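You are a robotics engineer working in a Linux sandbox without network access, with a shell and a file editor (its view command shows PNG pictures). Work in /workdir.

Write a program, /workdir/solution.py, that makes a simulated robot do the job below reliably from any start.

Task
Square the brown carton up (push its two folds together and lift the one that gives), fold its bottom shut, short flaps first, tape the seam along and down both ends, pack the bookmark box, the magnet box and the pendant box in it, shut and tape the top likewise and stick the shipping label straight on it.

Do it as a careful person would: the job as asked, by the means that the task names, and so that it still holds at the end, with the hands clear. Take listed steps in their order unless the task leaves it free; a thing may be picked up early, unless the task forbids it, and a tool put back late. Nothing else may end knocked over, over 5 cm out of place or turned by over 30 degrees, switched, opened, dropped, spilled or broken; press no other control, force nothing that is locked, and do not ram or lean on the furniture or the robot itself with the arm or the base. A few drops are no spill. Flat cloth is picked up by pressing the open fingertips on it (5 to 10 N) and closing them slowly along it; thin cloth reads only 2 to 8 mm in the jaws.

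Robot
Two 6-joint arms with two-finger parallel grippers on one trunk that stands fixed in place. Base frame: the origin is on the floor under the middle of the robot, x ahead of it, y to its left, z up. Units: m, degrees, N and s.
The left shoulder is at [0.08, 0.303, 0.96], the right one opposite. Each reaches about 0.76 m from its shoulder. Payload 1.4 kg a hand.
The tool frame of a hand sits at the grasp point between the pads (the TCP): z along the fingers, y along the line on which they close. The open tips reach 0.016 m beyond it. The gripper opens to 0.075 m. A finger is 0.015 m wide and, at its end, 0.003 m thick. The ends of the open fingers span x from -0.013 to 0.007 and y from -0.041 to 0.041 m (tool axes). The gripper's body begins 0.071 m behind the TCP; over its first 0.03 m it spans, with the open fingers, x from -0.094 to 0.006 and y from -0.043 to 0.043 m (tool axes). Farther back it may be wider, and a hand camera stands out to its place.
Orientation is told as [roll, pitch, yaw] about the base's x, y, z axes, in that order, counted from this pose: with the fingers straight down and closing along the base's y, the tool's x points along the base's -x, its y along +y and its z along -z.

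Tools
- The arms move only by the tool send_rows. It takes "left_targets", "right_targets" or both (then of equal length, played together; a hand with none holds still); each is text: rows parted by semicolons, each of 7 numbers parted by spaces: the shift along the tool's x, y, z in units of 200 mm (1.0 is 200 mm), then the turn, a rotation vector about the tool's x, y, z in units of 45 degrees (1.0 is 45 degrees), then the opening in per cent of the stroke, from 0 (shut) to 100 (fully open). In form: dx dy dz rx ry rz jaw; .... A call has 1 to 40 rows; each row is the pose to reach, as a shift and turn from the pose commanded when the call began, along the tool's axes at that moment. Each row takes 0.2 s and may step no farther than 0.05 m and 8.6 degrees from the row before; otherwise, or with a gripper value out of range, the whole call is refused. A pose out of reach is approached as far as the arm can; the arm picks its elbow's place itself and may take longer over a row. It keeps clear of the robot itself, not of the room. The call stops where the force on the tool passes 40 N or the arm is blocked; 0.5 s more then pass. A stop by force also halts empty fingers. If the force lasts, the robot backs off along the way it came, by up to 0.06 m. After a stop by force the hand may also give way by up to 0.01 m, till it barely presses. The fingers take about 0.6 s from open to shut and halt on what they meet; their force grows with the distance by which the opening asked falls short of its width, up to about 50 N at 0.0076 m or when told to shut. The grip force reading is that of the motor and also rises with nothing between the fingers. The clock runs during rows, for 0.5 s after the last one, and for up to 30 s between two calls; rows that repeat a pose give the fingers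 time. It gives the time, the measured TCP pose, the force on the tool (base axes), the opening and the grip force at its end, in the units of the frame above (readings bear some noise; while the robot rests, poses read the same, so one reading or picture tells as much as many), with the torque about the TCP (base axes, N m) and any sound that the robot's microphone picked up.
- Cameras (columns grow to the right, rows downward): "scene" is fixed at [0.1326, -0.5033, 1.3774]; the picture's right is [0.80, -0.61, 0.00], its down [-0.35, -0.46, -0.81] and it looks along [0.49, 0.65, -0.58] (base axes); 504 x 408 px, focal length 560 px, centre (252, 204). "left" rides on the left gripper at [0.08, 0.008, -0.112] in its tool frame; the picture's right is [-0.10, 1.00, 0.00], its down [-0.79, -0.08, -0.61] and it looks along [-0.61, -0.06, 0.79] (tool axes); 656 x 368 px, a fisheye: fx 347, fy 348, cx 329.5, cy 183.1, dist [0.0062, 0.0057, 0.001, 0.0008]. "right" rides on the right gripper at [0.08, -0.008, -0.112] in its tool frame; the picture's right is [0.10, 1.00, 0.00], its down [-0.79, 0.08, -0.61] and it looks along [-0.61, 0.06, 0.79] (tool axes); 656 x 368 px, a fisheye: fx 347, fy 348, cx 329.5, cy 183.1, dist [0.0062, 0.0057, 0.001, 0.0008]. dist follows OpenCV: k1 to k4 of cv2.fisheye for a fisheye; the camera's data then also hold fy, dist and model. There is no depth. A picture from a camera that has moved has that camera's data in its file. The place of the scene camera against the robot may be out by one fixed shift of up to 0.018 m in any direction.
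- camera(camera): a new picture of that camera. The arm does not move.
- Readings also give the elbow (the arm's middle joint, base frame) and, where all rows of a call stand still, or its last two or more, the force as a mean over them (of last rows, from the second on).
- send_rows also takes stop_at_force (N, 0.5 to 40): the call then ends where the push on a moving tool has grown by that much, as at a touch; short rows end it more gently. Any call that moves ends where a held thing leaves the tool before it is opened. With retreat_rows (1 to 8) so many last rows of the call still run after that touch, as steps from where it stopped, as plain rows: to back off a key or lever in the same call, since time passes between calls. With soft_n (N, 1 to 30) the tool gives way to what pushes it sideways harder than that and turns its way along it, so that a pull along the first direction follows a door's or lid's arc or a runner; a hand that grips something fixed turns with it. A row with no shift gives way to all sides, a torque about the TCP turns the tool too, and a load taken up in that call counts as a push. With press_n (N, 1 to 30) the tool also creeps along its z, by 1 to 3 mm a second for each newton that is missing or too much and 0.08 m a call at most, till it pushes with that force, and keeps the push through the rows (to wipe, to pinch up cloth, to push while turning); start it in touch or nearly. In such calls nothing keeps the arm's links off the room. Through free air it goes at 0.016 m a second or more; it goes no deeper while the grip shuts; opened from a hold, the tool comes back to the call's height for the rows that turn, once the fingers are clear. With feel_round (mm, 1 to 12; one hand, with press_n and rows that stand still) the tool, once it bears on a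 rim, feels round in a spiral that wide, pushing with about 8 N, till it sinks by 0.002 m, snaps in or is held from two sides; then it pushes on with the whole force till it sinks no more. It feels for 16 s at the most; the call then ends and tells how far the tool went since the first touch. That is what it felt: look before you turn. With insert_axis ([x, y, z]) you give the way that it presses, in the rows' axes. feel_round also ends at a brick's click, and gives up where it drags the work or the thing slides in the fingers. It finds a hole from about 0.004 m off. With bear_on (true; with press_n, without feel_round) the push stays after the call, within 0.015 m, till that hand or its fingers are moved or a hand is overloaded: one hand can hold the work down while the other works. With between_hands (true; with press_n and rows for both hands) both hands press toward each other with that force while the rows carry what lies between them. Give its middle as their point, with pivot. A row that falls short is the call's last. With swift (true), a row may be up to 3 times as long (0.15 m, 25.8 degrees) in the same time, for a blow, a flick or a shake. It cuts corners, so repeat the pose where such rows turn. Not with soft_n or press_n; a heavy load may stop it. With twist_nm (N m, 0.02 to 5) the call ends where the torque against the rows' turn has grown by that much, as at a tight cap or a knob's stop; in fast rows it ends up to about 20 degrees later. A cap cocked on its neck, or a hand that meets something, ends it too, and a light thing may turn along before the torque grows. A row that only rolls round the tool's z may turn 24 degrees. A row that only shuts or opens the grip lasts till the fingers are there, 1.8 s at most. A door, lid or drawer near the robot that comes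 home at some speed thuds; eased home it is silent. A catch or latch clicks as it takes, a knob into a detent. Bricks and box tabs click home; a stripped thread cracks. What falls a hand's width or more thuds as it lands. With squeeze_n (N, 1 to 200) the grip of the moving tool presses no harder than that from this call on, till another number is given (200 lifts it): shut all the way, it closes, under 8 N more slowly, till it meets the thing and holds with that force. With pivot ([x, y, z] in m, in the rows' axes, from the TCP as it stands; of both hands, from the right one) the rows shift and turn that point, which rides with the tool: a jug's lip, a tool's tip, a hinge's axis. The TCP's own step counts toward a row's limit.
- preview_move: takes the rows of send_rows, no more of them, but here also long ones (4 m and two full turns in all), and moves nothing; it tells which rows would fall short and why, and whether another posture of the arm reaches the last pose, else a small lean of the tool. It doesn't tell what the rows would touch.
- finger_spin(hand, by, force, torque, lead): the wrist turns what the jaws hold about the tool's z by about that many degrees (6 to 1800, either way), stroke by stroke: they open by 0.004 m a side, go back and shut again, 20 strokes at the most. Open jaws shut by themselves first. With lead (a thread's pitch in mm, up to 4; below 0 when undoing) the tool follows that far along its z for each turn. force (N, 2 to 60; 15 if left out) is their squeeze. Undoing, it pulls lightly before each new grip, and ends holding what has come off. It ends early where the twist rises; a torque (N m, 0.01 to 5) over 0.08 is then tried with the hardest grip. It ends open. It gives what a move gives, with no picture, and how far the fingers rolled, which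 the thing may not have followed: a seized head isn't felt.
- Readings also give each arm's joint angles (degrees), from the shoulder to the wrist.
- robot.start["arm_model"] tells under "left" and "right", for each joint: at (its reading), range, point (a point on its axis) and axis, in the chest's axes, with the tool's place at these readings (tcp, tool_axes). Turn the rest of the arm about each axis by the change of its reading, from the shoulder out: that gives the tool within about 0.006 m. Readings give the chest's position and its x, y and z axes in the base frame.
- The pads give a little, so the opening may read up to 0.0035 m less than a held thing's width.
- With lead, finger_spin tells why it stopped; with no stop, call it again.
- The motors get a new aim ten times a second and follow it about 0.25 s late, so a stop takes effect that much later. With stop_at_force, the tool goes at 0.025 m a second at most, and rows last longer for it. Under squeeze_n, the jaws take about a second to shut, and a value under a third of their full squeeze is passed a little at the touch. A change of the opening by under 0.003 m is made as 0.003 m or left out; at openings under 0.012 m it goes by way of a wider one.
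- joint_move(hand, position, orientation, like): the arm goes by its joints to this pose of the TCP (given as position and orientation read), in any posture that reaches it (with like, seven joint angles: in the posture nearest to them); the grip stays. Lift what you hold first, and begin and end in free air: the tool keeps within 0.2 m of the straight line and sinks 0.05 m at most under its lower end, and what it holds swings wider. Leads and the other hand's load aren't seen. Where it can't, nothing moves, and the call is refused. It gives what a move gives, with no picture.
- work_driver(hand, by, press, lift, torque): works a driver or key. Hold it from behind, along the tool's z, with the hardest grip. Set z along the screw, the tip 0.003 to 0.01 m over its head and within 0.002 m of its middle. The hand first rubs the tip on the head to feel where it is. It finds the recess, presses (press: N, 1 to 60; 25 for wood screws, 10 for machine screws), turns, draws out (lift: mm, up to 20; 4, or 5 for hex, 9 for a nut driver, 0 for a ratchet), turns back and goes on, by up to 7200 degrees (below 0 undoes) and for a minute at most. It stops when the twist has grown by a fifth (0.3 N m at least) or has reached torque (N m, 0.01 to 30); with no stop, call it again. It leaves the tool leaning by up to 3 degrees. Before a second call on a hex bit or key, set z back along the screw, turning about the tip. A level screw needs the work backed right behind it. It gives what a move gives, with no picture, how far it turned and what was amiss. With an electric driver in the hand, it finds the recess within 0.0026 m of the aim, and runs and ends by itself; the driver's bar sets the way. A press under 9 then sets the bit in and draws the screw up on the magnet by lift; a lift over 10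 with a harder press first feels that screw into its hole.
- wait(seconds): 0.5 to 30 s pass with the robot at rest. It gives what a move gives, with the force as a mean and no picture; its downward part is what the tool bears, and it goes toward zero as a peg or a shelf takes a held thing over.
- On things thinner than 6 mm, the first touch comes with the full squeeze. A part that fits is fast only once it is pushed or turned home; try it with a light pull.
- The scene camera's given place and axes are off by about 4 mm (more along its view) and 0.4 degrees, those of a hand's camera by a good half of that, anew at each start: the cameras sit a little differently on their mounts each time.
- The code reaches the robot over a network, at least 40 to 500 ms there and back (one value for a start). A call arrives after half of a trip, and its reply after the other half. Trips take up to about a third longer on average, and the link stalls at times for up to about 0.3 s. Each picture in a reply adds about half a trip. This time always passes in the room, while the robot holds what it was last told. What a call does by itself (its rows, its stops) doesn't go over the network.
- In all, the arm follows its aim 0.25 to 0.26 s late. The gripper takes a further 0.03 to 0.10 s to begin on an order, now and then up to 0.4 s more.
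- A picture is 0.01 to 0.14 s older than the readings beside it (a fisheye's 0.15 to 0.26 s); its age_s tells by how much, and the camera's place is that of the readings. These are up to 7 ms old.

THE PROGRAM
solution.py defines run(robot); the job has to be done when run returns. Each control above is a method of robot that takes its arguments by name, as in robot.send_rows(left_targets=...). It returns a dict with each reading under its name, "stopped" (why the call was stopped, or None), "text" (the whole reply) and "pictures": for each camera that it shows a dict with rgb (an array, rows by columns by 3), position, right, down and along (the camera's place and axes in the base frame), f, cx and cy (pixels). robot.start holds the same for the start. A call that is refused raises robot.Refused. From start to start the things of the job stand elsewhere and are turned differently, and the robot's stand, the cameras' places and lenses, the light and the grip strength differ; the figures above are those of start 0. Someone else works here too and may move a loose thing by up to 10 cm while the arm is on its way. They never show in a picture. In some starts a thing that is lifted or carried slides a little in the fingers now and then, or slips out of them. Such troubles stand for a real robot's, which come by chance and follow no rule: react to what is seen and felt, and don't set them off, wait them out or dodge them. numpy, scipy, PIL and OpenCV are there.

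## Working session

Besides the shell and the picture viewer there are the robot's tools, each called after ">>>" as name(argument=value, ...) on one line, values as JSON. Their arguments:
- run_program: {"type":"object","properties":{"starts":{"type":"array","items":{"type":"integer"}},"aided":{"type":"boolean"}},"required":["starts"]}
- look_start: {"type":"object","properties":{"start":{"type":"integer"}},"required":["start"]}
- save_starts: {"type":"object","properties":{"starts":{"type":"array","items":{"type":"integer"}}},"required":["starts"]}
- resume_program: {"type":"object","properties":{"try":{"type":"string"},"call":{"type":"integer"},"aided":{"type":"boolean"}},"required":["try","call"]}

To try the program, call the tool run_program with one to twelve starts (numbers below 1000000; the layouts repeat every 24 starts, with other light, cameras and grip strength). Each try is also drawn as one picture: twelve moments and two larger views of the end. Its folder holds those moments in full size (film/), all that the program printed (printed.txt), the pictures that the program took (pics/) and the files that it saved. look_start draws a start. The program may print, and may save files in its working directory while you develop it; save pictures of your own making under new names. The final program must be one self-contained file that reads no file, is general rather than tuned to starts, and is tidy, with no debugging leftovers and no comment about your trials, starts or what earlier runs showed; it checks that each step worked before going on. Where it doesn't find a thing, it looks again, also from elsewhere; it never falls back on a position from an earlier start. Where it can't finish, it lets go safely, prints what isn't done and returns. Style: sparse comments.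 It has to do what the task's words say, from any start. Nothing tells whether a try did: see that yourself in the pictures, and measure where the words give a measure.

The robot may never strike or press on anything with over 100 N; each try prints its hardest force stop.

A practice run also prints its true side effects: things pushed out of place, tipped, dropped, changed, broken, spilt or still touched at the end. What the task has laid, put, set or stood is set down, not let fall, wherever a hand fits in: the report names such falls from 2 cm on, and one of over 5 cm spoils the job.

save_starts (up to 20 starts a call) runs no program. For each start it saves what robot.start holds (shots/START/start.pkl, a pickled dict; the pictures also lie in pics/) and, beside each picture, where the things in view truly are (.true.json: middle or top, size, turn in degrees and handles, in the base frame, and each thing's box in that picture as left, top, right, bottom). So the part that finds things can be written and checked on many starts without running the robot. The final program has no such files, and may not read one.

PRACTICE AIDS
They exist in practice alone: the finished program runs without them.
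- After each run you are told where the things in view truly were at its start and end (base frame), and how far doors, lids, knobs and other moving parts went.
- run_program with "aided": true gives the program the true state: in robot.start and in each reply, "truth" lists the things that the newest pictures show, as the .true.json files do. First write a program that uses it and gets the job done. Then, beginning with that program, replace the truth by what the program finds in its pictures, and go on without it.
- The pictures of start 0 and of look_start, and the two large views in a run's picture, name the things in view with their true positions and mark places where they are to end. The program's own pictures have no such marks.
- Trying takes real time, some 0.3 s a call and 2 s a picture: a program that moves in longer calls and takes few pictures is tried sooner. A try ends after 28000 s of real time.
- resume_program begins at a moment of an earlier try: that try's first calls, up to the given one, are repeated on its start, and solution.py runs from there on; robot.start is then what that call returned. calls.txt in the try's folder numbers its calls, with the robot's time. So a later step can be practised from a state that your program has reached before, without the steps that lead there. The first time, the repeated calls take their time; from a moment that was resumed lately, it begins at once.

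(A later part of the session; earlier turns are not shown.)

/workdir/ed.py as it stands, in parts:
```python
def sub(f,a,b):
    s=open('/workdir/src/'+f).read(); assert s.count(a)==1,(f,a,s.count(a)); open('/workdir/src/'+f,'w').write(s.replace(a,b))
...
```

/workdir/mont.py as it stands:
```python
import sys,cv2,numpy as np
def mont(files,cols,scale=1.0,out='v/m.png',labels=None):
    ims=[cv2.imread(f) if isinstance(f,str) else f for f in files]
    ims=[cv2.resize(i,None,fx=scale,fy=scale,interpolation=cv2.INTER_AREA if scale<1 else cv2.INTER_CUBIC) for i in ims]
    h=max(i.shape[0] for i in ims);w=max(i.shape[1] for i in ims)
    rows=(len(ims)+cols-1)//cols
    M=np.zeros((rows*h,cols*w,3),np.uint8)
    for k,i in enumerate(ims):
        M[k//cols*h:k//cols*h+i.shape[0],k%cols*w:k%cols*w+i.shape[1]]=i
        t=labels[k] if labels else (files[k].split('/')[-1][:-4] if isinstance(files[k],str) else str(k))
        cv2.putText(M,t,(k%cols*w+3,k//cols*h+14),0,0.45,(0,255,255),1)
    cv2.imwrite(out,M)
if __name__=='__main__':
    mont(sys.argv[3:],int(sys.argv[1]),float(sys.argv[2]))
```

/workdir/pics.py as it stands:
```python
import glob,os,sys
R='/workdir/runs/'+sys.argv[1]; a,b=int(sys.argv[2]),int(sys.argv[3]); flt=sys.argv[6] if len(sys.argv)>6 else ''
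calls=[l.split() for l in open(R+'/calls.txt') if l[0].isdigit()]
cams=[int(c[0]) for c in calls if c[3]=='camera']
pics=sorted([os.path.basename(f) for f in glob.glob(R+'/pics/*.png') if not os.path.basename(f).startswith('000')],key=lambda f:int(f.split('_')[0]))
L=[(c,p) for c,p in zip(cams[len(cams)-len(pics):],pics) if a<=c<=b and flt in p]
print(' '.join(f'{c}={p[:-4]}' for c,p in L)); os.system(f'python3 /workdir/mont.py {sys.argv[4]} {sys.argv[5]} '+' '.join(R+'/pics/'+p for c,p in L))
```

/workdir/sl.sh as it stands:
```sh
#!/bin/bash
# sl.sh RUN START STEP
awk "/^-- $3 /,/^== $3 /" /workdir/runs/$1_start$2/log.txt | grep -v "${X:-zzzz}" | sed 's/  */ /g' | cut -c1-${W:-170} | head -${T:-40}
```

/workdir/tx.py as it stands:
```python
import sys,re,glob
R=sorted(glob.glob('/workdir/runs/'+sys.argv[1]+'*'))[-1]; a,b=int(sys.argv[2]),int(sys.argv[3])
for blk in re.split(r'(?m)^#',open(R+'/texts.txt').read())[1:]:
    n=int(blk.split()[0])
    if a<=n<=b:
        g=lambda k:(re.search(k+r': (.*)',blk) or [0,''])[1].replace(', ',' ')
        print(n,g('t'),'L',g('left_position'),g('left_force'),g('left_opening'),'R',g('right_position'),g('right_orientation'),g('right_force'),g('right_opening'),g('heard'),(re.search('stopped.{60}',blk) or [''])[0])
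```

```bash
cd /workdir && cat src/m_job.py
```

```text
# ---------------------------------------------------------------- the carton

def both(function):
    return {h: function(h) for h in HANDS}


class Job(Gun):
    def choose_station(self):
        """The carton's place for folding, taping and packing."""
        fixed = self.blocks("carton", "gun", *BOXES)
        body = np.array([(x, y, 0.02, 0.001) for x in np.linspace(-HALF_L, HALF_L, 7) for y in np.linspace(-HALF_W, HALF_W, 5)])
        boxes = [lying(T, BOXES[name][1]) for name, T in self.boxes.items()]

        def score(C):
            deck, there = UPTURNED.height, placed(C, body)
            rooms = [room(h, on_short_flap(C, h, deck, 160, 4), on_long_flap(C, h, deck, 0, off=0.015)) for h in HANDS]
            rooms += [room("left", astride(C, deck + 0.08)), room("right", *packing_way(C, "bookmark", -7))]
            gun = placed(rolling(C, -0.126, 0.05, 80), GUN_BALLS)
            need = min(min(rooms) * 0.002, self.on_table(there), beside(there, fixed) - 0.02, beside(gun, fixed), 0.02)
            return need + 0.3 * min(beside(there, boxes) - 0.03, 0) - 0.02 * norm(C[:2, 3] - (0.43, -0.13))

        spots = [flat_pose(x, y, yaw) for x in np.arange(0.42, 0.5, 0.01) for y in np.arange(-0.16, -0.065, 0.01) for yaw in (-89, -85)]
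        self.station, value = first_good(spots, score, 1)
        if value < -0.03:
            raise Failed("there is no place to work on the carton")

    def plan_sliding(self):
        """A pose of the flat carton in which both hands get at its folds, and their poses for sliding it there."""
        C, fixed = self.carton, self.blocks("carton", "gun", *BOXES)

        def score(F):
            return min(self.slack(h, [before_fold(F, h, z) for z in (0.008, 0.05)], fixed) for h in HANDS)

        def press_for(hand, places):
            options = [on_flat(hand, along, across, pitch) for pitch in (8, 16) for across in (-0.03, -0.07) for along in places]
            return first_good(options, lambda press: self.slack(hand, [blend(C, F, s) @ press for s in (0, 0.5, 1)], fixed), 0.015)[0]

        if score(C) > 0.008:
            return C, {}
        F = first_good([blend(C, self.station @ pose((-0.03, 0.02, 0)), s) for s in (0.25, 0.4, 0.55, 0.7, 0.85, 1)], score, 0.02)[0]
        return F, {"left": press_for("left", (-0.04, 0.0)), "right": press_for("right", (0.19, 0.15))}

    def plan_squaring(self, C):
        """Choose where the raised carton is bent over; returns the room that the squaring takes."""
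        fixed, ahead = self.blocks("carton", "gun", *BOXES), self.station @ pose((0, 0.036, 0))
        leaning = np.array([(x, y, z, 0.005) for x, z in ((-0.2, 0.09), (-0.11, 0.01), (0, 0.01)) for y in (-0.12, 0, 0.12)])

        def score(D):
            right = [at_fold(D, "right", *fold_at(86))] + [on_ridge(D, a, 6) for a in (88, 134)]
            return min(self.slack("right", right, fixed), self.slack("left", leaving_fold(D), fixed), beside(placed(D, leaning), fixed),
                       *[self.slack(h, [on_end(D, h, -0.034, HALF_W, 25, off=0.025)], BODY) for h in HANDS])

        within = sorted((C @ pose((s, 0, 0)) for s in np.arange(0.05, 0.111, 0.02)), key=lambda D: gap(D, ahead)[0])
        D = self.bending = first_good([blend(D, ahead, s) for s in (0, 0.25, 0.5, 0.75, 1) for D in within], score, 0.012)[0]
        tube = D @ pose((0, -0.036, 0))
        return ([Block(blend(C, D, s), (HALF_L, FLAP_END - 0.005, 0.1)) for s in (0.5, 1)] + [Block(D, (0.13, 0.11, 0.1))]
                + [footprint(C, h, before_fold(C, h, 0.008)) for h in HANDS]
                + [Block(blend(tube, self.station, s), (HALF_L + 0.012, HALF_W + 0.015, 0.1)) for s in (0, 0.25, 0.5, 0.75)])

    def make_room(self):
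        for _ in range(4):
            self.choose_station()
            C, (F, presses) = self.carton, self.plan_sliding()
            keep_out = self.plan_squaring(F) + [Block(self.station, (HALF_L + 0.02, HALF_W + 0.025, 0.1))]
            for way in [blend(C, F, s) for s in (0.5, 1) if presses]:
                keep_out += [Block(way @ pose(FLAT_BULK[0]), FLAT_BULK[1])] + [footprint(way, h, way @ presses[h]) for h in HANDS]
            self.rest("left")
            if self.gun_home is None:
                self.locate_gun(self.gun @ TURNING)
                self.gun_home = self.gun
            self.gun_turned = self.gun_spot(keep_out)
            self.turn_gun(self.gun_turned)
            self.clear_table(keep_out)
            if self.find_flat_again() < 0.02:
                if not presses:
                    return
                self.drag(self.carton, F, presses, 6)
                self.carton = F
                self.find_flat_again()
                print("   slid", gap(C, F), gap(self.carton, F))  # DEBUG
        raise Failed("the flat carton does not come to lie within reach")

    def find_flat_again(self):
        before, found = self.carton, []
        self.bulk, self.form, self.shear = FLAT_BULK, None, 88.0
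        for h in HANDS:
            if apart(self.partner(h), arm_balls(h, at_fold(before, h, 0.075, 0.2), 0)) < 0.05:
                self.rest(other(h))
            near = at_fold(self.carton, h, 0.075 + 0.15 * MIRROR[h], 0.12)
            found.append(self.seek(lambda views: find_flat(views[-1:]), "flat carton", h, apply(self.carton, FLAT_BULK[0]),
                                   distances=(0.28, 0.36), near=near))
        self.carton = blend(*found, 0.5)
        return gap(before, self.carton)[0]

    def feel_table(self, poses):
        """How far above or below these poses each hand meets the table: as measured, and as commanded."""
        rig, found = self.rig, {}
        rig.move(speed=0.06, **{h: up(T, 0.012) for h, T in poses.items()})
        rig.move(speed=0.02, hold=1, **{h: up(T, 0.008) for h, T in poses.items()})
        first = both(lambda h: (rig.at[h][2, 3] - rig.cmd[h][2, 3], rig.force(h)[2]))
        for height in np.arange(0.007, -0.018, -0.0012):
            todo = [h for h in poses if h not in found]
            if not todo:
                return found
            rig.move(hold=1, **{h: up(poses[h], height) for h in todo})
            for h in todo:
                lag, force = np.subtract((rig.at[h][2, 3] - rig.cmd[h][2, 3], rig.force(h)[2]), first[h])
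                if lag > 0.0012 and force > 2 or force > 7:
                    found[h] = (rig.at[h][2, 3] - poses[h][2, 3], height)
        raise Failed("the table is not felt")

    def reach_folds(self, angle):
        """Bring the hands over the folds, and once more if the flat carton seems to have moved meanwhile."""
        for check in (self.form is None, False):
            for h in HANDS:
                self.travel(h, before_fold(self.carton, h, 0.05, angle), jaw=0.0)
            seen = find_flat([self.rig.look("scene")]) if check else None
            if seen is None or gap(seen, self.carton)[0] < 0.025:
                return
            print("   seems moved", gap(seen, self.carton))  # DEBUG
            if self.find_flat_again() > 0.02:
                self.make_room()

    def raise_fold(self, hardest, rise):
        """Push the folds together and lift the right one till the end walls stand; tells whether it gave."""
        flat = self.form is None
        first = 2 if flat else 90 - self.shear
        self.reach_folds(first)
        rig, C, D = self.rig, self.carton, self.bending
        felt = self.feel_table({h: before_fold(C, h, 0, first) for h in HANDS[:1 + flat]})
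        print("   felt", felt)  # DEBUG
        C = C @ pose((-0.011, 0, 0))
        level = {"left": felt["left"][1] + 0.001, "right": felt["right"][0] + 0.0063 + rise if flat else 0.0}
        crease = level["right"]

        def at_folds(F, angle, lifted=0.0, slack=0.0):
            along, height = fold_at(angle)
            return {"left": at_fold(F, "left", FOLD_A, level["left"] + lifted, lifted * 400),
                    "right": at_fold(F, "right", along + slack, level["right"] + height)}

        def clamp(*stages, speed=0.03):
            paths = both(lambda h: [])
            for angle, force, *rest in stages:
                F, lifted = rest or (C, 0)
                along, height = fold_at(angle)
                push, poses = unit(F[:3, 0] * (along + 0.11) + EZ * height) * force, at_folds(F, angle, lifted)
                for h, load in (("left", push * (1, 1, 0)), ("right", -push)):
                    paths[h].append(pushing(h, poses[h], (load, apply(poses[h], (0.007, 0, 0.016)))))
            stop = rig.move(speed=speed, hold=2, **paths)
            st(rig, str(stages[-1][:2])); rig.look("scene"); print("      ", angles())  # DEBUG
            return stop, norm(apply(rig.at["left"], TIP) - apply(rig.at["right"], TIP))

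        for slack in (0.025, 0.023):
            rig.move(speed=0.03, hold=1, **at_folds(C, first, slack=slack))
            level["right"] = crease - (rig.at["right"][2, 3] - rig.cmd["right"][2, 3])
        clamp((first, 0))
        if flat:
            stop, span = clamp((2, 7))
            for force in np.linspace(8, hardest, 5):
                stop = stop or clamp((8, force))[0]
            if not stop:
                stop, shorter = clamp((14, 17), (20, 12), (30, 9), (35, 7), speed=0.05)
            if stop or shorter > span - 0.008:
                clamp((8, 6), (2, 3), speed=0.05)
                rig.move(**both(lambda h: [before_fold(self.carton, h, z) for z in (0.01, 0.05)]))
                self.set_carton(self.carton, TUBE)
                return False
        clamp(*[stage for stage in ((40, 6), (50, 5), (60, 4), (70, 3), (80, 3), (86, 3)) if stage[0] > first], speed=0.06)
        clamp((86, 1.5, C, 0.012))
        clamp(*[(86, 2.5, blend(C, D, s), 0.012) for s in (0.25, 0.5, 0.75, 1)], speed=0.05)
        rig.move(right=[on_ridge(D, 88, 4), on_ridge(D, 97, 6)], speed=0.04, hold=2)
        rig.move(left=leaving_fold(D))
        self.set_carton(D, TUBE)
        return True

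    def bend_over(self, seconds):
        """Bend the walls' creases well past square, so that they spring back to it."""
        rig, C = self.rig, self.carton
        rig.move(right=[on_ridge(C, a, 6) for a in (105, 115, 125, 134)], speed=0.05)
        rig.wait(seconds)
        rig.move(right=[on_ridge(C, a, 3) for a in (125, 115, 105)] + [on_ridge(C, 95, 0), up(on_ridge(C, 92, 0), 0.04)], speed=0.05)

    def square(self):
        for hardest, rise in ((26, 0), (26, 0.0015), (22, -0.001), (26, 0.0025), (28, 0), (26, 0.001)):
            if self.raise_fold(hardest, rise):
                self.bend_over(20)
            if self.form is TUBE:
                self.measure("right", "left")
                if self.shear < 12:
                    return
            if self.shear > 78 and self.find_flat_again() > 0.02:
                self.make_room()
        raise Failed("the carton does not square up")

    def hinge(self, keys, force, weight):
        """Take the carton between two fingertips and lead them through keys of (frame, across, height, pitch)."""
        def eased(hand, frame, across, height, pitch):
            options = [pitch + more for more in sorted(range(-40, 33, 4), key=abs)]
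            pitch, value = first_good(options, lambda p: self.slack(hand, [on_end(frame, hand, across, height, p, off=0.025)], BODY), 0.008)
            if value < 0:
                raise Failed("the carton stands out of reach")
            return frame, hand, across, height, pitch

        rig, ways = self.rig, both(lambda h: [eased(h, *key) for key in keys])
        print("   pitches", [[k[4] for k in way] for way in ways.values()])  # DEBUG
        for h in HANDS:
            self.travel(h, on_end(*ways[h][0], off=0.025), jaw=0.0)
        rig.move(speed=0.04, hold=2, **both(lambda h: [on_end(*ways[h][0], off=0.002), on_end(*ways[h][0], force)]))
        st(rig, "squeezed")  # DEBUG
        for part in (slice(1, -3), slice(-3, -1)):
            rig.move(speed=0.06, hold=2, **both(lambda h: [on_end(*key, force, 0, weight) for key in ways[h][part]]))
            if len(keys) > 6 and part.start == 1: rig.look("scene"); report(self); st(rig, "top")  # DEBUG
        rig.move(speed=0.03, hold=1, **both(lambda h: on_end(*ways[h][-1], force / 3)))
        rig.move(speed=0.05, **both(lambda h: [on_end(*ways[h][-1], off=off) for off in (0.003, 0.03)]))

    def stand_up(self):
        """Lift the tube off-centre, so that it swings bottom up, and set it on its top flaps."""
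        keys = ((0, HALF_W, 30), (0, 0.125, 30), (0.15, 0.16, 30), (0.4, 0.175, 28), (0.8, 0.19, 25), (1, 0.18, 20), (1, 0.161, 20), (1, 0.153, 20))
        for force, across in ((6, -0.032), (8, -0.026), (7, -0.03), (10, -0.026)):
            # The right fingertip grips a little higher, so that the squeeze works against the creases' spring.
            start, end = self.carton @ pose((0.0014, across, 0), rot(EY, -1)), self.station @ flat_pose(0, 0, 1, 0)
            self.hinge([(blend(start, end, s), 0, height, pitch) for s, height, pitch in keys], force, 1.2)
            self.recognise(TALL, TUBE)
            if self.form is TALL:
                return self.settle()
            self.measure(*HANDS)
        raise Failed("the carton does not stand up")

    def rack(self):
        """Squeeze the standing tube back into square."""
        shear = self.shear
        E = self.carton @ flat_pose(0, 0, -shear / 2, 0)
        for h in HANDS:
            self.travel(h, racking(E, h, shear, off=0.025), jaw=0.0)
        for keys in (((shear, 0), (shear, 2), (0, 4)), ((0, 0), (0, 0, 0.03))):
            self.rig.move(speed=0.03, hold=4, **both(lambda h: [racking(E, h, *key) for key in keys]))
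            st(self.rig, "racked"); self.rig.look("scene"); report(self)  # DEBUG
        self.carton = E

    def astray(self):
        off = gap(self.carton, self.station)
        return off[0] > 0.02 or off[1] > 6

    def settle(self):
        """Measure the carton, and bring it back into square and to its station if need be."""
        for _ in range(6):
            found = self.measure(*HANDS)
            if self.form is TALL and self.shear > 11:
                self.rack()
                continue
            if not self.astray():
                return found
            height, lift = (0.085, 0.0) if self.form in (OPEN, SHUT, AJAR[SHUT]) else (0.16, 0.01)
            keys = ((self.carton, 0), (self.carton, lift), (self.station, lift), (self.station, 0), (self.station, 0))
            self.hinge([(C, 0, height + z, 20) for C, z in keys], 7, 1.2 if lift else 0)
            self.carton = self.station
        raise Failed("the carton does not stay in its place")

    def fold_short_flaps(self, deck, seconds):
        """Both together, as far past level as the contents allow, so that they spring back to it."""
        rig, C = self.rig, self.carton

        def reached(hand):
            return min(range(45, 161, 5), key=lambda a: norm(apply(on_short_flap(C, hand, deck, a), TIP) - apply(rig.at[hand], TIP)))

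        for h in HANDS:
            self.travel(h, on_short_flap(C, h, deck, 0, off=0.025), jaw=0.0)
< truncated lines 268-281 >
... != holder]

        def at(hand, angle, force=0.0):
            return on_long_flap(C @ pose((0, -0.003 * angle / 90, 0)), hand, deck, angle, force)

        for h in ("right", "left"):
            self.travel(h, up(on_long_flap(C, h, deck, 0, off=0.015), 0.035), jaw=0.0)
        rig.move(speed=0.05, **both(lambda h: [on_long_flap(C, h, deck, 0, off=off) for off in (0.015, 0.002)]))
        marks = np.arange(-10, 105, 1.0)
        tips = [np.array([apply(at(h, a), TIP) for a in marks]) for h in hands]
        angle, peak, forces = 20.0 if holder else 0.0, 0.0, np.full(len(hands), 3.0)
        if holder:
            rig.move(speed=0.05, **both(lambda h: at(h, 25)))
            rig.move(speed=0.04, hold=2, **{holder: [at(holder, a, 2) for a in (40, 55, 70, 85)] + [at(holder, 90, 12)]})
            st(rig, "held"); rig.look("scene"); report(self)  # DEBUG
        for _ in range(26):
            goal = min(angle + (9 if 20 < angle < 50 else 12), 93)
            if rig.move(speed=0.05, hold=1, **{h: at(h, goal, force) for h, force in zip(hands, forces)}):
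                break
            each = marks[[np.linalg.norm(way - apply(rig.at[h], TIP), axis=1).argmin() for h, way in zip(hands, tips)]]
            rig.look("scene"); print(f"     goal {goal:.0f} F {forces.round(1)}", each, angles())  # DEBUG
            peak, lags = max(peak, forces.mean()), goal - each - 3
            forces = np.clip(forces + 0.2 * lags + 0.12 * lags.mean(), 2, 11)
            if not holder and (forces.mean() < peak / 2 - 0.5 or angle > 55 and forces[1] > forces[0] + 2):
                angle = min(angle, 70)
                break
            angle = each.min()
            if angle > 84:
                break
        if angle > 78:
            rig.wait(8)
        back = [a for a in (75, 60, 45) if a < angle or holder] + [min(angle, 35)]
        rig.move(speed=0.06, **both(lambda h: [at(h, a if h == holder else min(a, angle)) for a in back]
                                    + [up(on_long_flap(C, h, deck, back[-1], off=0.015), 0.04)]))
        return angle

    def shut(self, form, angle=0.0):
        """Fold the flaps of one face; the short ones are passed over once the long ones stand at an angle."""
        holder = None
        for seconds in (20, 30, 30, 30, 30, 30):
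            if angle < 20:
                self.fold_short_flaps(form.height, seconds)
            C, last = self.carton, self.fold_long_flaps(form.height, holder)
            angle = max(angle, last)
            self.set_carton(C, AJAR[form])
            if last <= 78:
                self.bulk = ((0, 0, form.half[2] + 0.037), form.half + (0, 0, 0.037))
            self.measure(*HANDS)
            if last > 78 and not self.astray():
                return
            # The carton slides toward the hand whose flap gives first.
            holder = HANDS[int((inv(C) @ self.carton)[1, 3] > 0)] if angle > 45 else None
            print("   holder", holder, (inv(C) @ self.carton)[:2, 3])  # DEBUG
            self.settle()
        raise Failed("the flaps do not fold down")

    def tape_lies(self, found, hand, line, side, need):
        """Whether tape covers a line on the carton; looks more closely if the pictures at hand don't show it."""
        if any(tape_share(view, C, *line) > need for view, C in found):
            return True
        points, views = apply(self.carton, chain(*line[:2], 6)), []
        for _ in range(2):
            views += self.view_from(hand, points.mean(0), (0.24, 0.32), (55, 90) if side[2] else (25, 50),
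                                    avoid=views, show=points, side=side)
            if views and tape_share(views[-1], self.carton, *line) > need:
                return True
        return False

    def tails_lie(self, found):
        return all(self.tape_lies([(view, C)], view.name, tail_line(self.form, view.name), -inward(C, view.name), 0.6)
                   for view, C in found)

    def seam_lies(self, found, deck):
        return self.tape_lies(found, "right", seam_line(deck), EZ, 0.85)

    def seal(self, form):
        for attempt in range(6):
            if attempt or self.form is not form:
                self.tape(form)
            if self.form is form or self.seam_lies(self.settle(), form.height):
                self.set_carton(self.carton, form)
                found = self.settle()
                if self.seam_lies(found, form.height) and self.tails_lie(found):
                    return
            elif attempt % 2:
                self.shut(form, 45)
        raise Failed("the tape does not stay on the seam")

    def turn_over(self):
        """Lift the carton off-centre twice: it swings onto its far side, and from there onto its bottom."""
        S = self.station
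        for _ in range(5):
            C = self.carton
            if self.form is UPTURNED:
                self.hinge([(C, -0.052, 0.115, 25), (C, -0.047, 0.145, 25), (C, -0.037, 0.17, 25), (C, -0.027, 0.186, 25),
                            (S, 0.022, 0.186, 25), (S, 0.0255, 0.165, 25), (S, 0.0255, 0.134, 25), (S, 0.0255, 0.124, 25)], 6, 1.2)
            else:
                self.hinge([(C, 0.004, 0.076, 32), (C, 0.004, 0.1, 32), (C, 0.008, 0.115, 32), (C, 0.012, 0.132, 30),
                            (S, 0, 0.132, 18), (S, 0, 0.092, 18), (S, 0, 0.08, 18)], 6, 1.2)
            self.recognise(UPTURNED, LYING, OPEN)
            if self.form is OPEN and self.feels_open():
                return self.settle()
            if self.form is OPEN:
                self.recognise(UPTURNED, LYING)
            self.measure(*HANDS)
        raise Failed("the carton does not turn over")

    def feels_open(self):
        """Whether the fingertips go in at the carton's top."""
        above, _, inside = [up(T, 0.02) for T in packing_way(self.carton, "bookmark", -7)[:3]]
        self.rest("left")
        self.travel("right", above, jaw=0.0)
        stop = self.rig.move(right=inside, speed=0.05, options={"stop_at_force": 9})
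        st(self.rig, "feel", ["right"])  # DEBUG
        went_in = not stop and self.rig.at["right"][2, 3] < inside[2, 3] + 0.015
        self.rig.move(right=above)
        return went_in

    def recognise(self, *forms):
        """Tell from its outline and its tape which way up the carton stands near its station."""
        half = np.max([form.half for form in forms], 0) + (0.012, 0.03, 0.005)

        def guess(form):
            fits = [find_carton(view, form, near) for view in views]
            # Bottom up and upright have one outline; bottom up has to show its tape.
            merit = 10 * math.log(outline_cover(views, form, near)) - 0.25 * (form is UPTURNED)
            for view, (C, _, share) in zip(views, fits):
                merit += share + (0.5 * tape_share(view, C, *tail_line(form, view.name), 1.14) if form in TAILS else 0)
            print("   merit", round(merit, 2))  # DEBUG
            return merit, blend(fits[0][0], fits[1][0], 0.5), form

        found = self.station
        for _ in range(2):
            self.carton = near = found
            self.form, self.bulk = forms[0], ((0, 0, half[2]), half)
            views = [self.view_carton(h, lambda views: views[-1]) for h in ("right", "left")]
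            _, found, form = highest(map(guess, forms))
            if gap(near, found)[0] < 0.04:
                break
        self.set_carton(found, form)
        report(self)  # DEBUG

    def label_grasp(self, C):
        """How the left hand can peel the label off and lay it on a carton at C, and with how much room."""
        blocks = self.blocks("label", "carton") + [Block(up(C, SHUT.half[2]), SHUT.half + 0.003)]

        def score(grasp):
            return min(self.slack("left", peeling(self.label, *grasp), blocks, LABEL_JAW),
                       self.slack("left", laying(C, *grasp[:2]), self.blocks("carton")))

        return first_good([(side, twist, pitch, roll) for twist in (0, -12, 12, -24, 24) for side in (-1, 1)
                           for pitch, roll in ((30, 0), (30, 8), (30, -8), (24, 0))], score, 0.01)

    def take_label(self):
        """Peel the label off its feeder; returns the poses for laying it."""
        rig, first = self.rig, None
        for _ in range(5):
            old = self.label
            self.label = self.seek(lambda views: find_label(views, old[:3, 3]), "label", "left", apply(old, (0, 0, FEEDER_TOP)),
                                   distances=(0.2, 0.26), near=up(peeling(old, *self.label_grasp(self.carton)[0])[2], 0.06))
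            grasp, value = self.label_grasp(self.carton)
            if gap(old, self.label)[0] > 0.025 or value < -0.004:
                continue
            self.travel("left", peeling(self.label, *grasp)[0], jaw=LABEL_JAW)
            close = fit_label([self.snapshot("left")], self.label)
            print("   label", grasp, value, None if close is None else (inv(self.label) @ close)[:3, 3])  # DEBUG
            if close is None or gap(close, self.label)[0] > 0.02:
                continue
            # A label that is part way out droops, and is gripped deeper.
            first = close if first is None else first
            way = peeling(close @ pose(EX * np.clip((inv(close) @ first)[0, 3] / 2, 0, 0.02)), *grasp)
            rig.move(left=way[1:3], speed=0.04, hold=2)
            rig.play({"left": [(way[2], max(0.0, LABEL_JAW - 0.004 * k)) for k in range(1, 14)]}, squeeze_n=200)
            st(rig, "shut", ["left"]); self.snapshot("left")  # DEBUG
            rig.move(left=way[3:], speed=0.04)
            if fit_label([self.snapshot("left")], close, (12, 8, 5, 3)) is None:
                return laying(self.carton, *grasp[:2])
        raise Failed("the label cannot be taken")

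    def lay_label(self):
        rig, C, way = self.rig, self.carton, self.take_label()
        R = first_good([end_axes(C, "right", 25, pitch) for pitch in (8, 16, 24)],
                       lambda R: room("right", *[tip_at(apply(C, LABEL_PLACE + (x, -0.02, 0.07)), R) for x in (-0.04, 0.14)]), 4)[0]

        def dab(along, across, height, force=0.0):
            point = apply(C, LABEL_PLACE + (along, across, height))
            return pushing("right", tip_at(point, R), (-EZ * force, point))

        self.travel("right", dab(0.14, 0, 0.07), jaw=0.0)
        self.load["left"] = np.array([(x, 0, z, 0.025) for x in (-0.02, 0.02) for z in (0.03, 0.07, 0.1)])
        self.travel("left", way[0])
        self.load["left"] = None
        rig.move(left=way[1:4], speed=0.03, hold=2)
        rig.move(right=[dab(0.03, 0, 0.025), dab(0.03, 0, 0.003), dab(0.03, 0, 0, 5)], speed=0.05, hold=2)
        rig.release("left", 0.008)
        rig.move(left=way[4:], speed=0.04)
        self.rest("left")
        dabs = [dab(0.03, 0, 0.01)]
        for along, across in ((0, 0), (-0.04, 0.02), (-0.04, -0.02), (0, -0.02), (0.042, -0.02), (0.042, 0.02), (0, 0.02)):
            dabs += [dab(along, across, 0.008), dab(along, across, 0, 6), dab(along, across, 0, 6), dab(along, across, 0.008)]
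        rig.move(right=dabs + [dab(0.08, 0, 0.06)], speed=0.05)

    def label_place(self):
        """Where the carton leaves the left hand room for the label."""
        blocks = self.blocks("carton")
        rim = np.array([(x, y, 0.03, 0.001) for x in np.linspace(-HALF_L, HALF_L, 9) for y in np.linspace(-HALF_W, HALF_W, 7)])

        def score(C):
            hands = [self.slack(h, [on_end(C, h, 0, 0.085, 20, off=0.03)], blocks) for h in HANDS]
            need = 1.0 if C is self.carton else min(beside(placed(C, rim), blocks), self.on_table(placed(C, rim)) + 0.025, *hands)
            return min(need, self.label_grasp(C)[1]) if need > 0 else -0.5

        moves = sorted(itertools.product((0, 0.04, 0.08, 0.11, 0.14), (0, 0.03, -0.03), (0, 10, -10, 20, -20)),
                       key=lambda m: math.hypot(m[0], m[1], m[2] * 0.003))
        return first_good([self.carton] + [self.station @ flat_pose(*m, 0) for m in moves], score, 0.012)[0]

    def stick_label(self):
        for _ in range(3):
            place = self.label_place()
            if place is not self.carton:
                self.station = place
                self.settle()
            self.rest("right")
            self.measure("left")
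            self.lay_label()
            middle, views = apply(self.carton, LABEL_PLACE), []
            for _ in range(2):
                views += self.view_from("right", middle, elevations=(65, 90), avoid=views)
                if views and white_at(views[-1], middle):
                    return
        raise Failed("the label does not stay on the carton")

    def recover(self):
        """Find the thing that has slipped from the fingers."""
        hand, name = self.carried[:2]
        below = self.rig.at[hand][:3, 3] * (1, 1, 0) + EZ * TABLE
        self.load[hand], self.carried = None, None
        self.back_off()
        self.rest(other(hand))
        if name == "gun":
            self.gun = self.hunt(find_gun, "tape gun", below)
        elif not (self.form is OPEN and self.lies_inside(name)):
            self.boxes[name] = self.hunt(lambda views: find_box(views, name), name + " box", below)

    def attempt(self, step):
        for _ in range(4):
            try:
                return step()
            except Slipped:
                print("  SLIPPED", self.carried and self.carried[1], self.rig.at["right"][:3, 3])  # DEBUG
                self.recover()
        raise Failed("things keep slipping from the fingers")

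    def let_go(self):
        self.back_off()
        if self.carried and self.carried[1] == "gun":
            self.put_gun(self.carried[2])
        elif self.carried:
            self.set_down(*self.carried)
        self.rest("right", "left")

    def steps(self):
        yield "finding the things", self.survey
        yield "making room", self.make_room
        yield "squaring the carton up", self.square
        yield "standing it bottom up", self.stand_up
        yield "shutting its bottom", lambda: self.shut(UPTURNED)
        yield "taping its bottom", lambda: self.seal(UPTURNED)
        yield "turning it over", self.turn_over
        for name in BOXES:
            yield f"packing the {name} box", lambda name=name: self.pack(name)
        yield "shutting its top", lambda: (self.settle(), self.shut(SHUT))
        yield "taping its top", lambda: self.seal(SHUT)
        yield "putting the tape gun back", lambda: self.turn_gun(self.gun_home)
        yield "sticking the label on", self.stick_label
        yield "clearing the hands", lambda: self.rest("right", "left")


def run(robot):
    job = Job(robot)
    steps = list(job.steps())
    try:
        while steps:
            job.attempt(steps[0][1])
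            steps.pop(0)
    except Exception as reason:
        print(f"Stopped: {reason}. Not done: {', '.join(name for name, _ in steps)}.")
        try:
            job.let_go()
        except Exception as reason:
            print(f"The hands are not clear: {reason}.")
```

```bash
cd /workdir && ls runs/104_start77 | head -30; W=170 T=60 ./sl.sh 104 77 11 | tail -40; python3 tx.py 104_start76 688 690 | cut -c1-400 | head -30
```

```text
calls.txt
film
film.png
log.txt
pics
printed.txt
solution.py
state_0.pkl
state_1.pkl
state_10.pkl
state_11.pkl
state_12.pkl
state_13.pkl
state_14.pkl
state_2.pkl
state_3.pkl
state_4.pkl
state_5.pkl
state_6.pkl
state_7.pkl
state_8.pkl
state_9.pkl
texts.txt
-- 11 taping its top 03:54:58
 fit left [ 1.6 -2.5 0.6 0. -0.7] 0.98
 steadying (0.0446, 86) [ 0.005 -0.032 -20.788 60.049 -55.179]
 true lat 6 (mine 2) tilt 90 (mine 90.3) handle lat 6 (mine 1) low 50
 roll [134. 1. 56.] [ 1.106 -0.384 2.3 ] 
 roll [119. 1. 57.] [ 5.617 -1.116 1. ] rip
 roll [118. 1. 78.] [ 5.219 -1.222 -1.5 ] rip
 true lat -2 (mine 1) tilt 90 (mine 90.4) handle lat -2 (mine -1) low 61
 !#651 {'heard': 'rip, rip'}
 roll [ 91. -4. 118.] [ 0.119 -1.298 3.1 ] rip, rip
 !#652 {'heard': 'rip, rip'}
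 roll [ 19. 1. 117.] [ 2.822 -1.458 11.2 ] rip, rip
 true lat 1 (mine 1) tilt 91 (mine 90.1) handle lat -1 (mine 0) low 104
 travel off left None [0.01 2.028] [ 0.001 -0.007 0.007]
 !#657 {'heard': 'rip, rip, rip'}
 !#658 {'heard': 'rip, rip'}
 roll [-87. 0. 118.] [ 3.912 -0.742 7.7 ] rip, rip, riprip, rip
 travel off left None [0.005 0.364] [-0. 0.005 -0.002]
 roll [-125. 0. 90.] [ 2.918 -1.157 2.5 ] rip
 roll [-121. 1. 86.] [-8.918 1.167 -0.1 ] rip
 !#663 {'heard': 'rip, snap, rip'}
 roll [-121. 2. 52.] [-4.264 -2.464 3. ] rip, snap, rip
 roll [-134. -0. 51.] [ 3.722 -1.445 2.9 ] 
 !#667 {'heard': 'snap'}
 roll [-51. 2. 211.] [-1.104 0.284 1. ] snap
 taped False kb=90 kt=90 fb=90 ft=90 lb=90 lt=90 lW=89 rb=90 rt=90
 fit left [ 5.1 5.9 0.4 0. -1.2] 0.98
 fit right [-3.9 2.4 -1.1 0. -2.5] 0.95
 tape left 15/15 [0.352 0.568 0.537 0.363]
 fit left [ 2.5 1.1 0.6 0. -5.2] 0.85
 fit right [-4.8 3.4 -1.3 0. -5.7] 0.89
 tape left 10/15 [0.348 0.507 0.5 0.363]
 tape right 3/4 [0.278 0.571 0.591 0.285]
 tape right 15/15 [0.37 0.724 0.718 0.375]
 tape left 15/15 [0.371 0.602 0.598 0.361]
 tape right 15/15 [0.346 0.776 0.768 0.342]
 carton true-in-frame [ 3. -0. 52.] yaw -0.5 z-axis [-1. 0.03 0. ] kb=90 kt=90 fb=90 ft=90 lb=90 lt=90 lW=89 rb=90 rt=90 | gun -2 3 0.0
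 cpu 6
== 11 done at call 689, 1161 s
688 1188.8 L [0.6023 0.1783 0.821] [-1.7 1.1 0.7] 0.036 R [0.3775 -0.2753 1.0352] [-3.3 -21.0 9.3] [1.5 -1.0 0.8] 0.0  
689 1191.4 L [0.6038 0.1781 0.8253] [-0.7 -0.3 1.2] 0.0047 R [0.3775 -0.275 1.0354] [-3.2 -21.1 9.3] [-1.7 -0.5 -1.1] 0.0  stopped in row 8 (left hand): the force on the tool passed its limi
690 1192.5 L [0.6021 0.1787 0.8234] [-0.5 0.0 1.0] 0.0043 R [0.3775 -0.2751 1.0354] [-3.2 -21.1 9.3] [-1.3 0.5 -1.3] 0.0  
```

```bash
cd /workdir && sed -n 215,313p src/l_gun.py
```

```text
            balls = arm_balls("left", self.rig.corrected("left", up(poses[0], 0.01), -1), 0)
            return max((min(apart(balls, sweep), 0.05) - 0.0003 * abs(lean - 68), lean) for lean, sweep in sweeps.items())

        style = max(dice.uniform(low, high, (200, 5)), key=score)
        best = score(style)
        for size in np.geomspace(0.1, 0.02, 150):
            trial = np.clip(style + (high - low) * dice.normal(0, size, 5), low, high)
            style, best = max((style, best), (trial, score(trial)), key=lambda pair: pair[1])
        print("   steadying", best, style)  # DEBUG
        if best[0] < 0.003:
            raise Failed("the left hand cannot steady the carton")
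        waits = [arm_frames("left", vec(a, b, 85, 55, 90, 0))[-1] for a in (10, 0, -8, -15) for b in (-10, -25)]
        aside = first_good(waits, lambda T: self.slack("left", [T], blocks, partner=sweeps[best[1]]), 0.04)[0]
        return best[1], aside, style

    def roller(self):
        return apply(inv(self.carton) @ self.rig.at["right"] @ inv(WORKING), ROLLER)

    def roll(self, *keys):
        """Lead the gun through keys of taping(); tells whether that ran out tape in one piece."""
        rig, rig.heard = self.rig, ""
        stop = rig.move(right=[taping(self.carton, *key) for key in keys], speed=0.04, turn=20, hold=1)
        print("     roll", (self.roller() * 1000).round(), (rig.force("right") + EZ * 4.7) @ self.carton[:3, :3], rig.heard)  # DEBUG
        return not stop and "rip" in rig.heard and "snap" not in rig.heard

    def meet_wall(self, along, height, lean, force):
        """Press the roller on an end wall; returns where it meets it."""
        for _ in range(3):
            self.roll((along, height, lean, force, 0 if along > 0 else 180))
            before, along = along, self.roller()[0]
            if abs(along - before) < 0.004:
                break
        return along

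    def first_half(self, deck, C):
        """Up the right end wall and along the seam, while the left hand keeps the flaps down."""
        rig, axle = self.rig, deck + 0.012
        self.travel("right", taping(C, END + 0.04, deck - TAIL + 0.01, 0))
        self.travel("left", astride(C, deck + 0.08), jaw=STROKE)
        self.snapshot("left")  # DEBUG
        rig.move(left=astride(C, deck + 0.02), speed=0.05)
        rig.move(left=[astride(C, deck + 0.005), astride(C, deck, 13)], speed=0.04, hold=1, jaw=0.044)
        self.snapshot("left"); self.rig.look("right"); print("    ", true_roller(self))  # DEBUG
        for across in (-0.007, -0.023, 0.009, -0.037, 0.023):
            self.carton = C @ pose((0, across, 0))
            self.roll((END + 0.012, deck - TAIL, 0))
            wall = self.meet_wall(END, deck - TAIL, 0, 6)
            good = self.roll((wall, deck - 0.03, 0, 6.5, 0))
            print("    ", true_roller(self))  # DEBUG
            if good:
                break
        self.carton = C @ pose((wall - END, across, 0))
        good = good and self.roll((END, deck - 0.005, 0, 6, 0), (END - 0.002, axle + 0.002, 0, 4.5, 15), (0.1, axle + 0.002, 0, 5, 70))
        if good and self.roller()[0] > 0.104:
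            self.roll((0.106, axle + 0.016, 0), (0.098, axle + 0.012, 0), (0.098, axle, 0, 5))
        good = (good and self.roller()[0] < 0.105 and self.roll((0.09, axle, 0, 9), (0.01, axle, 0, 10))
                and abs(self.roller()[2] - axle + 0.004) < 0.016)
        print("    ", true_roller(self))  # DEBUG
        if not good:
            along, _, height = self.roller()
            self.roll((along + 0.012, height + 0.005, 0), (along + 0.02, deck + 0.1, 0))
        rig.move(left=[astride(C, deck + 0.005), astride(C, deck + 0.05, along=-0.11)], speed=0.08)
        return good

    def second_half(self, deck, C, lean, aside, style):
        """On along the seam and down the left end wall, where the left hand steadies the carton."""
        rig, axle = self.rig, deck + 0.012
        self.bulk = ((0, 0, deck / 2), (HALF_L, HALF_W, deck / 2))
        self.travel("left", aside, jaw=0.0)
        good = self.roll((-0.04, axle, lean * 0.15, 9), (-0.075, axle, lean * 0.5, 8), (-0.09, axle, lean, 7))
        if good:
            level = min(deck, self.roller()[2] - 0.008)
            self.travel("left", steadying(C, deck + 0.025, style))
            rig.move(left=[steadying(C, deck + 0.002, style), steadying(C, deck, style, 12)], speed=0.04, hold=1)
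            for wide in (0.008, 0.018):
                self.roll((-0.11, axle, lean, 6), (-END - wide, level + 0.007, lean, 4), (-END - wide / 2, level - 0.013, lean, 2, 180))
                wall = self.meet_wall(-END, level - 0.017, lean, 5)
                if self.roller()[2] < level - 0.003:
                    break
            good = self.roller()[2] < level - 0.003 and self.roll((wall, level - TAIL, lean, 5.5, 180))
            self.roll((wall - 0.016, self.roller()[2], lean))
            rig.move(left=[steadying(C, deck + 0.002, style), steadying(C, deck + 0.018, style)], speed=0.06)
            self.travel("left", aside)
        self.roll((-0.138, max(self.roller()[2], deck - 0.01), lean), (-0.128, deck + 0.03, lean * 0.8),
                  (-0.1, deck + 0.075, lean * 0.5), (-0.05, deck + 0.105, lean * 0.2))
        return good

    def tape(self, form):
        """One strip from wall to wall, torn off as the gun leaves; the carton takes the form only if that is whole."""
        self.hold_gun()
        C, deck = self.carton, form.height
        self.measure("left")
        if gap(C, self.carton)[0] < 0.02 and gap(C, self.carton)[1] < 7:
            self.carton = C
            plan = self.steadying_for(C, deck)
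            good = self.first_half(deck, C) and self.second_half(deck, C, *plan)
            self.rig.look("scene"); print("   taped", good, angles())  # DEBUG
            self.set_carton(self.carton, form if good else AJAR[form])
        self.put_gun(self.gun_turned)
```

```bash
cd /workdir && W=150 T=60 ./sl.sh 104 92 11 | grep -v "fit\|true" | tail -22; python3 pics.py 104_start77 672 689 3 1.0
```

```text
 !#721 {'heard': 'rip, rip'}
 roll [ 18. 3. 116.] [ 0.891 0.325 12. ] rip, rip
 !#725 {'heard': 'rip, rip, rip'}
 !#726 {'heard': 'rip, rip'}
 roll [-86. -0. 115.] [ 2.637 -1.328 8.4 ] rip, rip, riprip, rip
 travel off left None [0.006 1.102] [-0. 0.005 -0.003]
 !#729 {'heard': 'rip, rip'}
 roll [-127. 2. 86.] [-3.682 -0.701 2.3 ] rip, rip
 roll [-121. 3. 83.] [-6.478 -0.878 1.7 ] 
 !#731 {'heard': 'rip, snap, rip'}
 roll [-119. 3. 49.] [-8.708 0.162 -1.1 ] rip, snap, rip
 roll [-132. -1. 43.] [ 4.572 -2.576 1.6 ] 
 travel off left None [0.006 0.571] [0.002 0.001 0.005]
 !#735 {'heard': 'snap'}
 roll [-53. 3. 209.] [-1.43 1.061 1. ] snap
 taped False kb=90 kt=90 fb=90 ft=90 lb=90 lt=90 lW=89 rb=90 rt=90
 tape left 15/15 [0.335 0.695 0.667 0.337]
 tape left 15/15 [0.341 0.67 0.651 0.338]
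 tape left 15/15 [0.356 0.494 0.469 0.345]
 tape right 15/15 [0.333 0.747 0.745 0.331]
 cpu 5
== 11 done at call 754, 1408 s
676=713_left 679=716_right 682=719_left 685=722_right 688=725_right 689=726_scene
```

View /workdir/v/m.png

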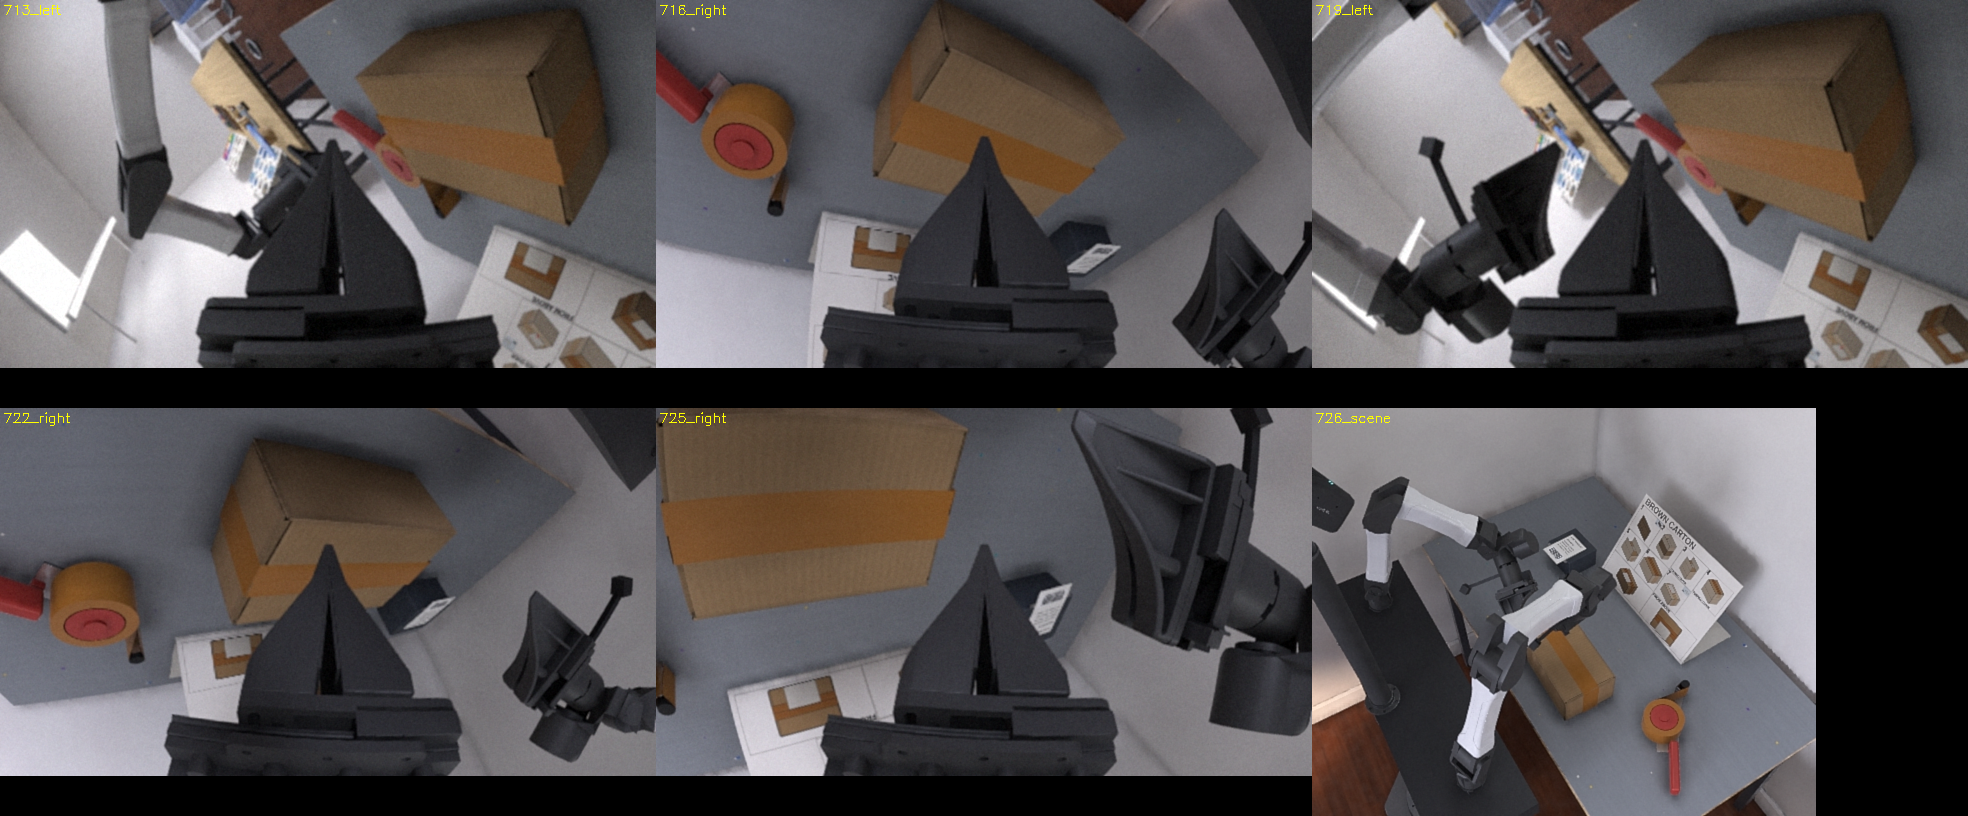

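```bash
cd /workdir && W=220 T=60 ./sl.sh 104 76 13 | tail -22; grep -n "def peeling" -A22 src/i_poses.py; grep -n "LABEL\|FEEDER" src/a_base.py src/g_things.py src/i_poses.py | head -20; python3 pics.py 104_start76 686 693 3 1.0
```

```text
-- 13 sticking the label on 03:57:47
 fit left [ 5.6 -0.5 0.5 0. -5.5] 0.94
 travel off left None [0.006 0.214] [-0.004 -0.002 -0.004]
 travel off left None [0.008 0.578] [-0.006 -0.004 -0.005]
 label (-1, 0, 30, 0) 0.014028481108914748 [ 0.005 0.004 -0.001]
 !#689 {'stopped in row 8 (left hand)': 'the force on the tool passed its limit at 42 N (the readings are from after the stop); the commanded pose is now the measured one', 'stopped': 'stopped in row 8 (left
[#690 1192s] shut | l p=[0.599 0.173 0.823] e=[0. 0. 0.] F=[-0.5 0. 1. ] o=4.3
 carton true-in-frame [-10. 2. 52.] yaw -0.6 z-axis [-1. 0.01 0. ] kb=90 kt=90 fb=90 ft=90 lb=90 lt=90 lW=90 rb=90 rt=90 | gun -12 -10 -1.0
 cpu 2
== 13 done at call 708, 1238 s
201:def peeling(label, side, twist, pitch, roll):
202-    """The left hand's poses: before the label's free end, on it, and on the way out and up."""
203-    keys = ((0.047, 0.012), (0.03, 0), (0, 0), (0.032, 0.005), (0.06, 0.052), (0.06, 0.124))
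204-    return [label @ tip_at((0.015 - LABEL_HALF[0] - out, 0, FEEDER_TOP + height),
205-                           label_axes(side, twist, pitch, roll * (0.3 + out / 0.08)), (0, 0, 0.016)) for out, height in keys]
206-
207-
208-def laying(C, side, twist):
209-    """Its poses as it lays the label on the near flap, and as it leaves."""
210-    keys = ((-0.045, 0.11), (-0.043, 0.067), (-0.05, 0.042), (-0.057, 0.015), (-0.09, 0.022), (-0.14, 0.07))
211-    return [C @ pose(LABEL_PLACE + (along, 0, height), label_axes(side, twist, 20)) for along, height in keys]
src/g_things.py:5:LABEL_HALF, FEEDER_TOP = vec(0.057, 0.038), 0.075
src/g_things.py:193:        shape = rectangle(x, y, LABEL_HALF, 0.014)
src/g_things.py:196:    T, score = search(views, "white", TABLE + FEEDER_TOP, stencil, 0.095, np.arange(-100, 101, 5), near, spread)
src/g_things.py:197:    return fit_label(sharpest(views, T[:3, 3] + EZ * FEEDER_TOP), T, (12, 8, 5, 3)) if score > 0.4 else None
src/g_things.py:201:    (a, b), z = LABEL_HALF, FEEDER_TOP
src/i_poses.py:193:LABEL_PLACE, LABEL_JAW = vec(0, -0.029, SHUT.height), 0.036
src/i_poses.py:204:    return [label @ tip_at((0.015 - LABEL_HALF[0] - out, 0, FEEDER_TOP + height),
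src/i_poses.py:211:    return [C @ pose(LABEL_PLACE + (along, 0, height), label_axes(side, twist, 20)) for along, height in keys]
687=725_left 692=730_left
```

View /workdir/v/m.png

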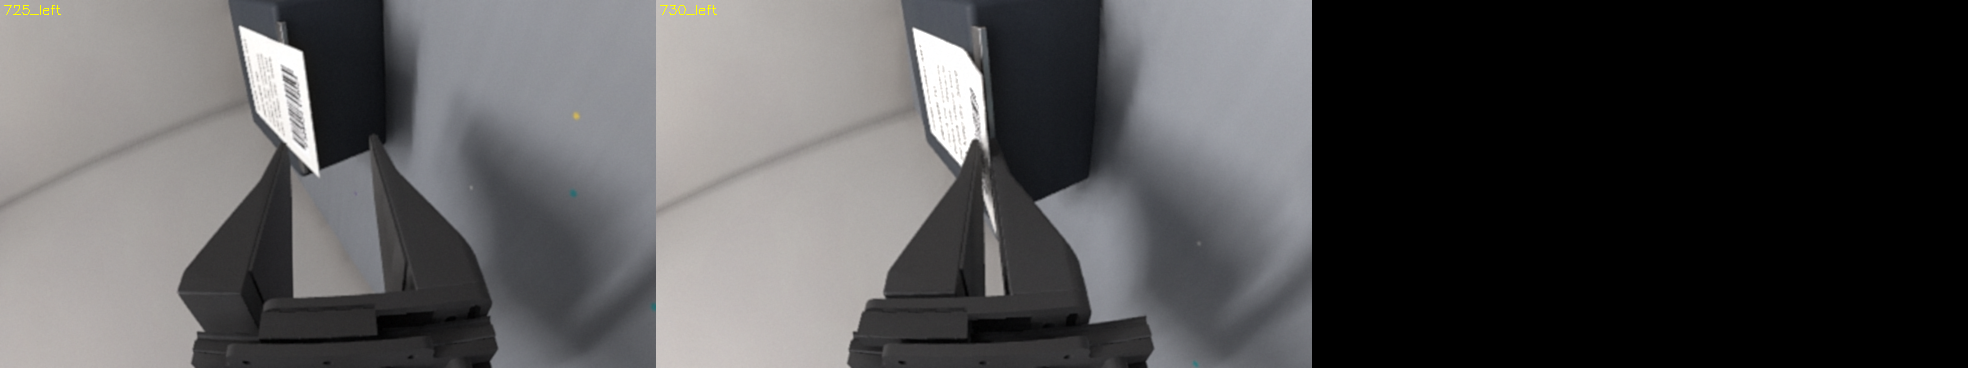

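```bash
cd /workdir && python3 - <<'E'
from ed import *
sub('m_job.py',"for seconds in (20, 30, 30, 30, 30, 30):","for seconds in [20] + [30] * 8:")
E
python3 build.py; wc solution.py; grep -n "print(" solution.py | head; (python3 dry.py > dry.out 2>&1 &)
```

```text
unused []
undefined []
  local unused way {'hand'}
2666 lines; longest 148
  2666  16733 131350 solution.py
1335:def footprint(C, hand, T):
2170:                + [footprint(C, h, before_fold(C, h, 0.008)) for h in HANDS]
2179:                keep_out += [Block(way @ pose(FLAT_BULK[0]), FLAT_BULK[1])] + [footprint(way, h, way @ presses[h]) for h in HANDS]
2662:        print(f"Stopped: {reason}. Not done: {', '.join(name for name, _ in steps)}.")
2666:            print(f"The hands are not clear: {reason}.")
```

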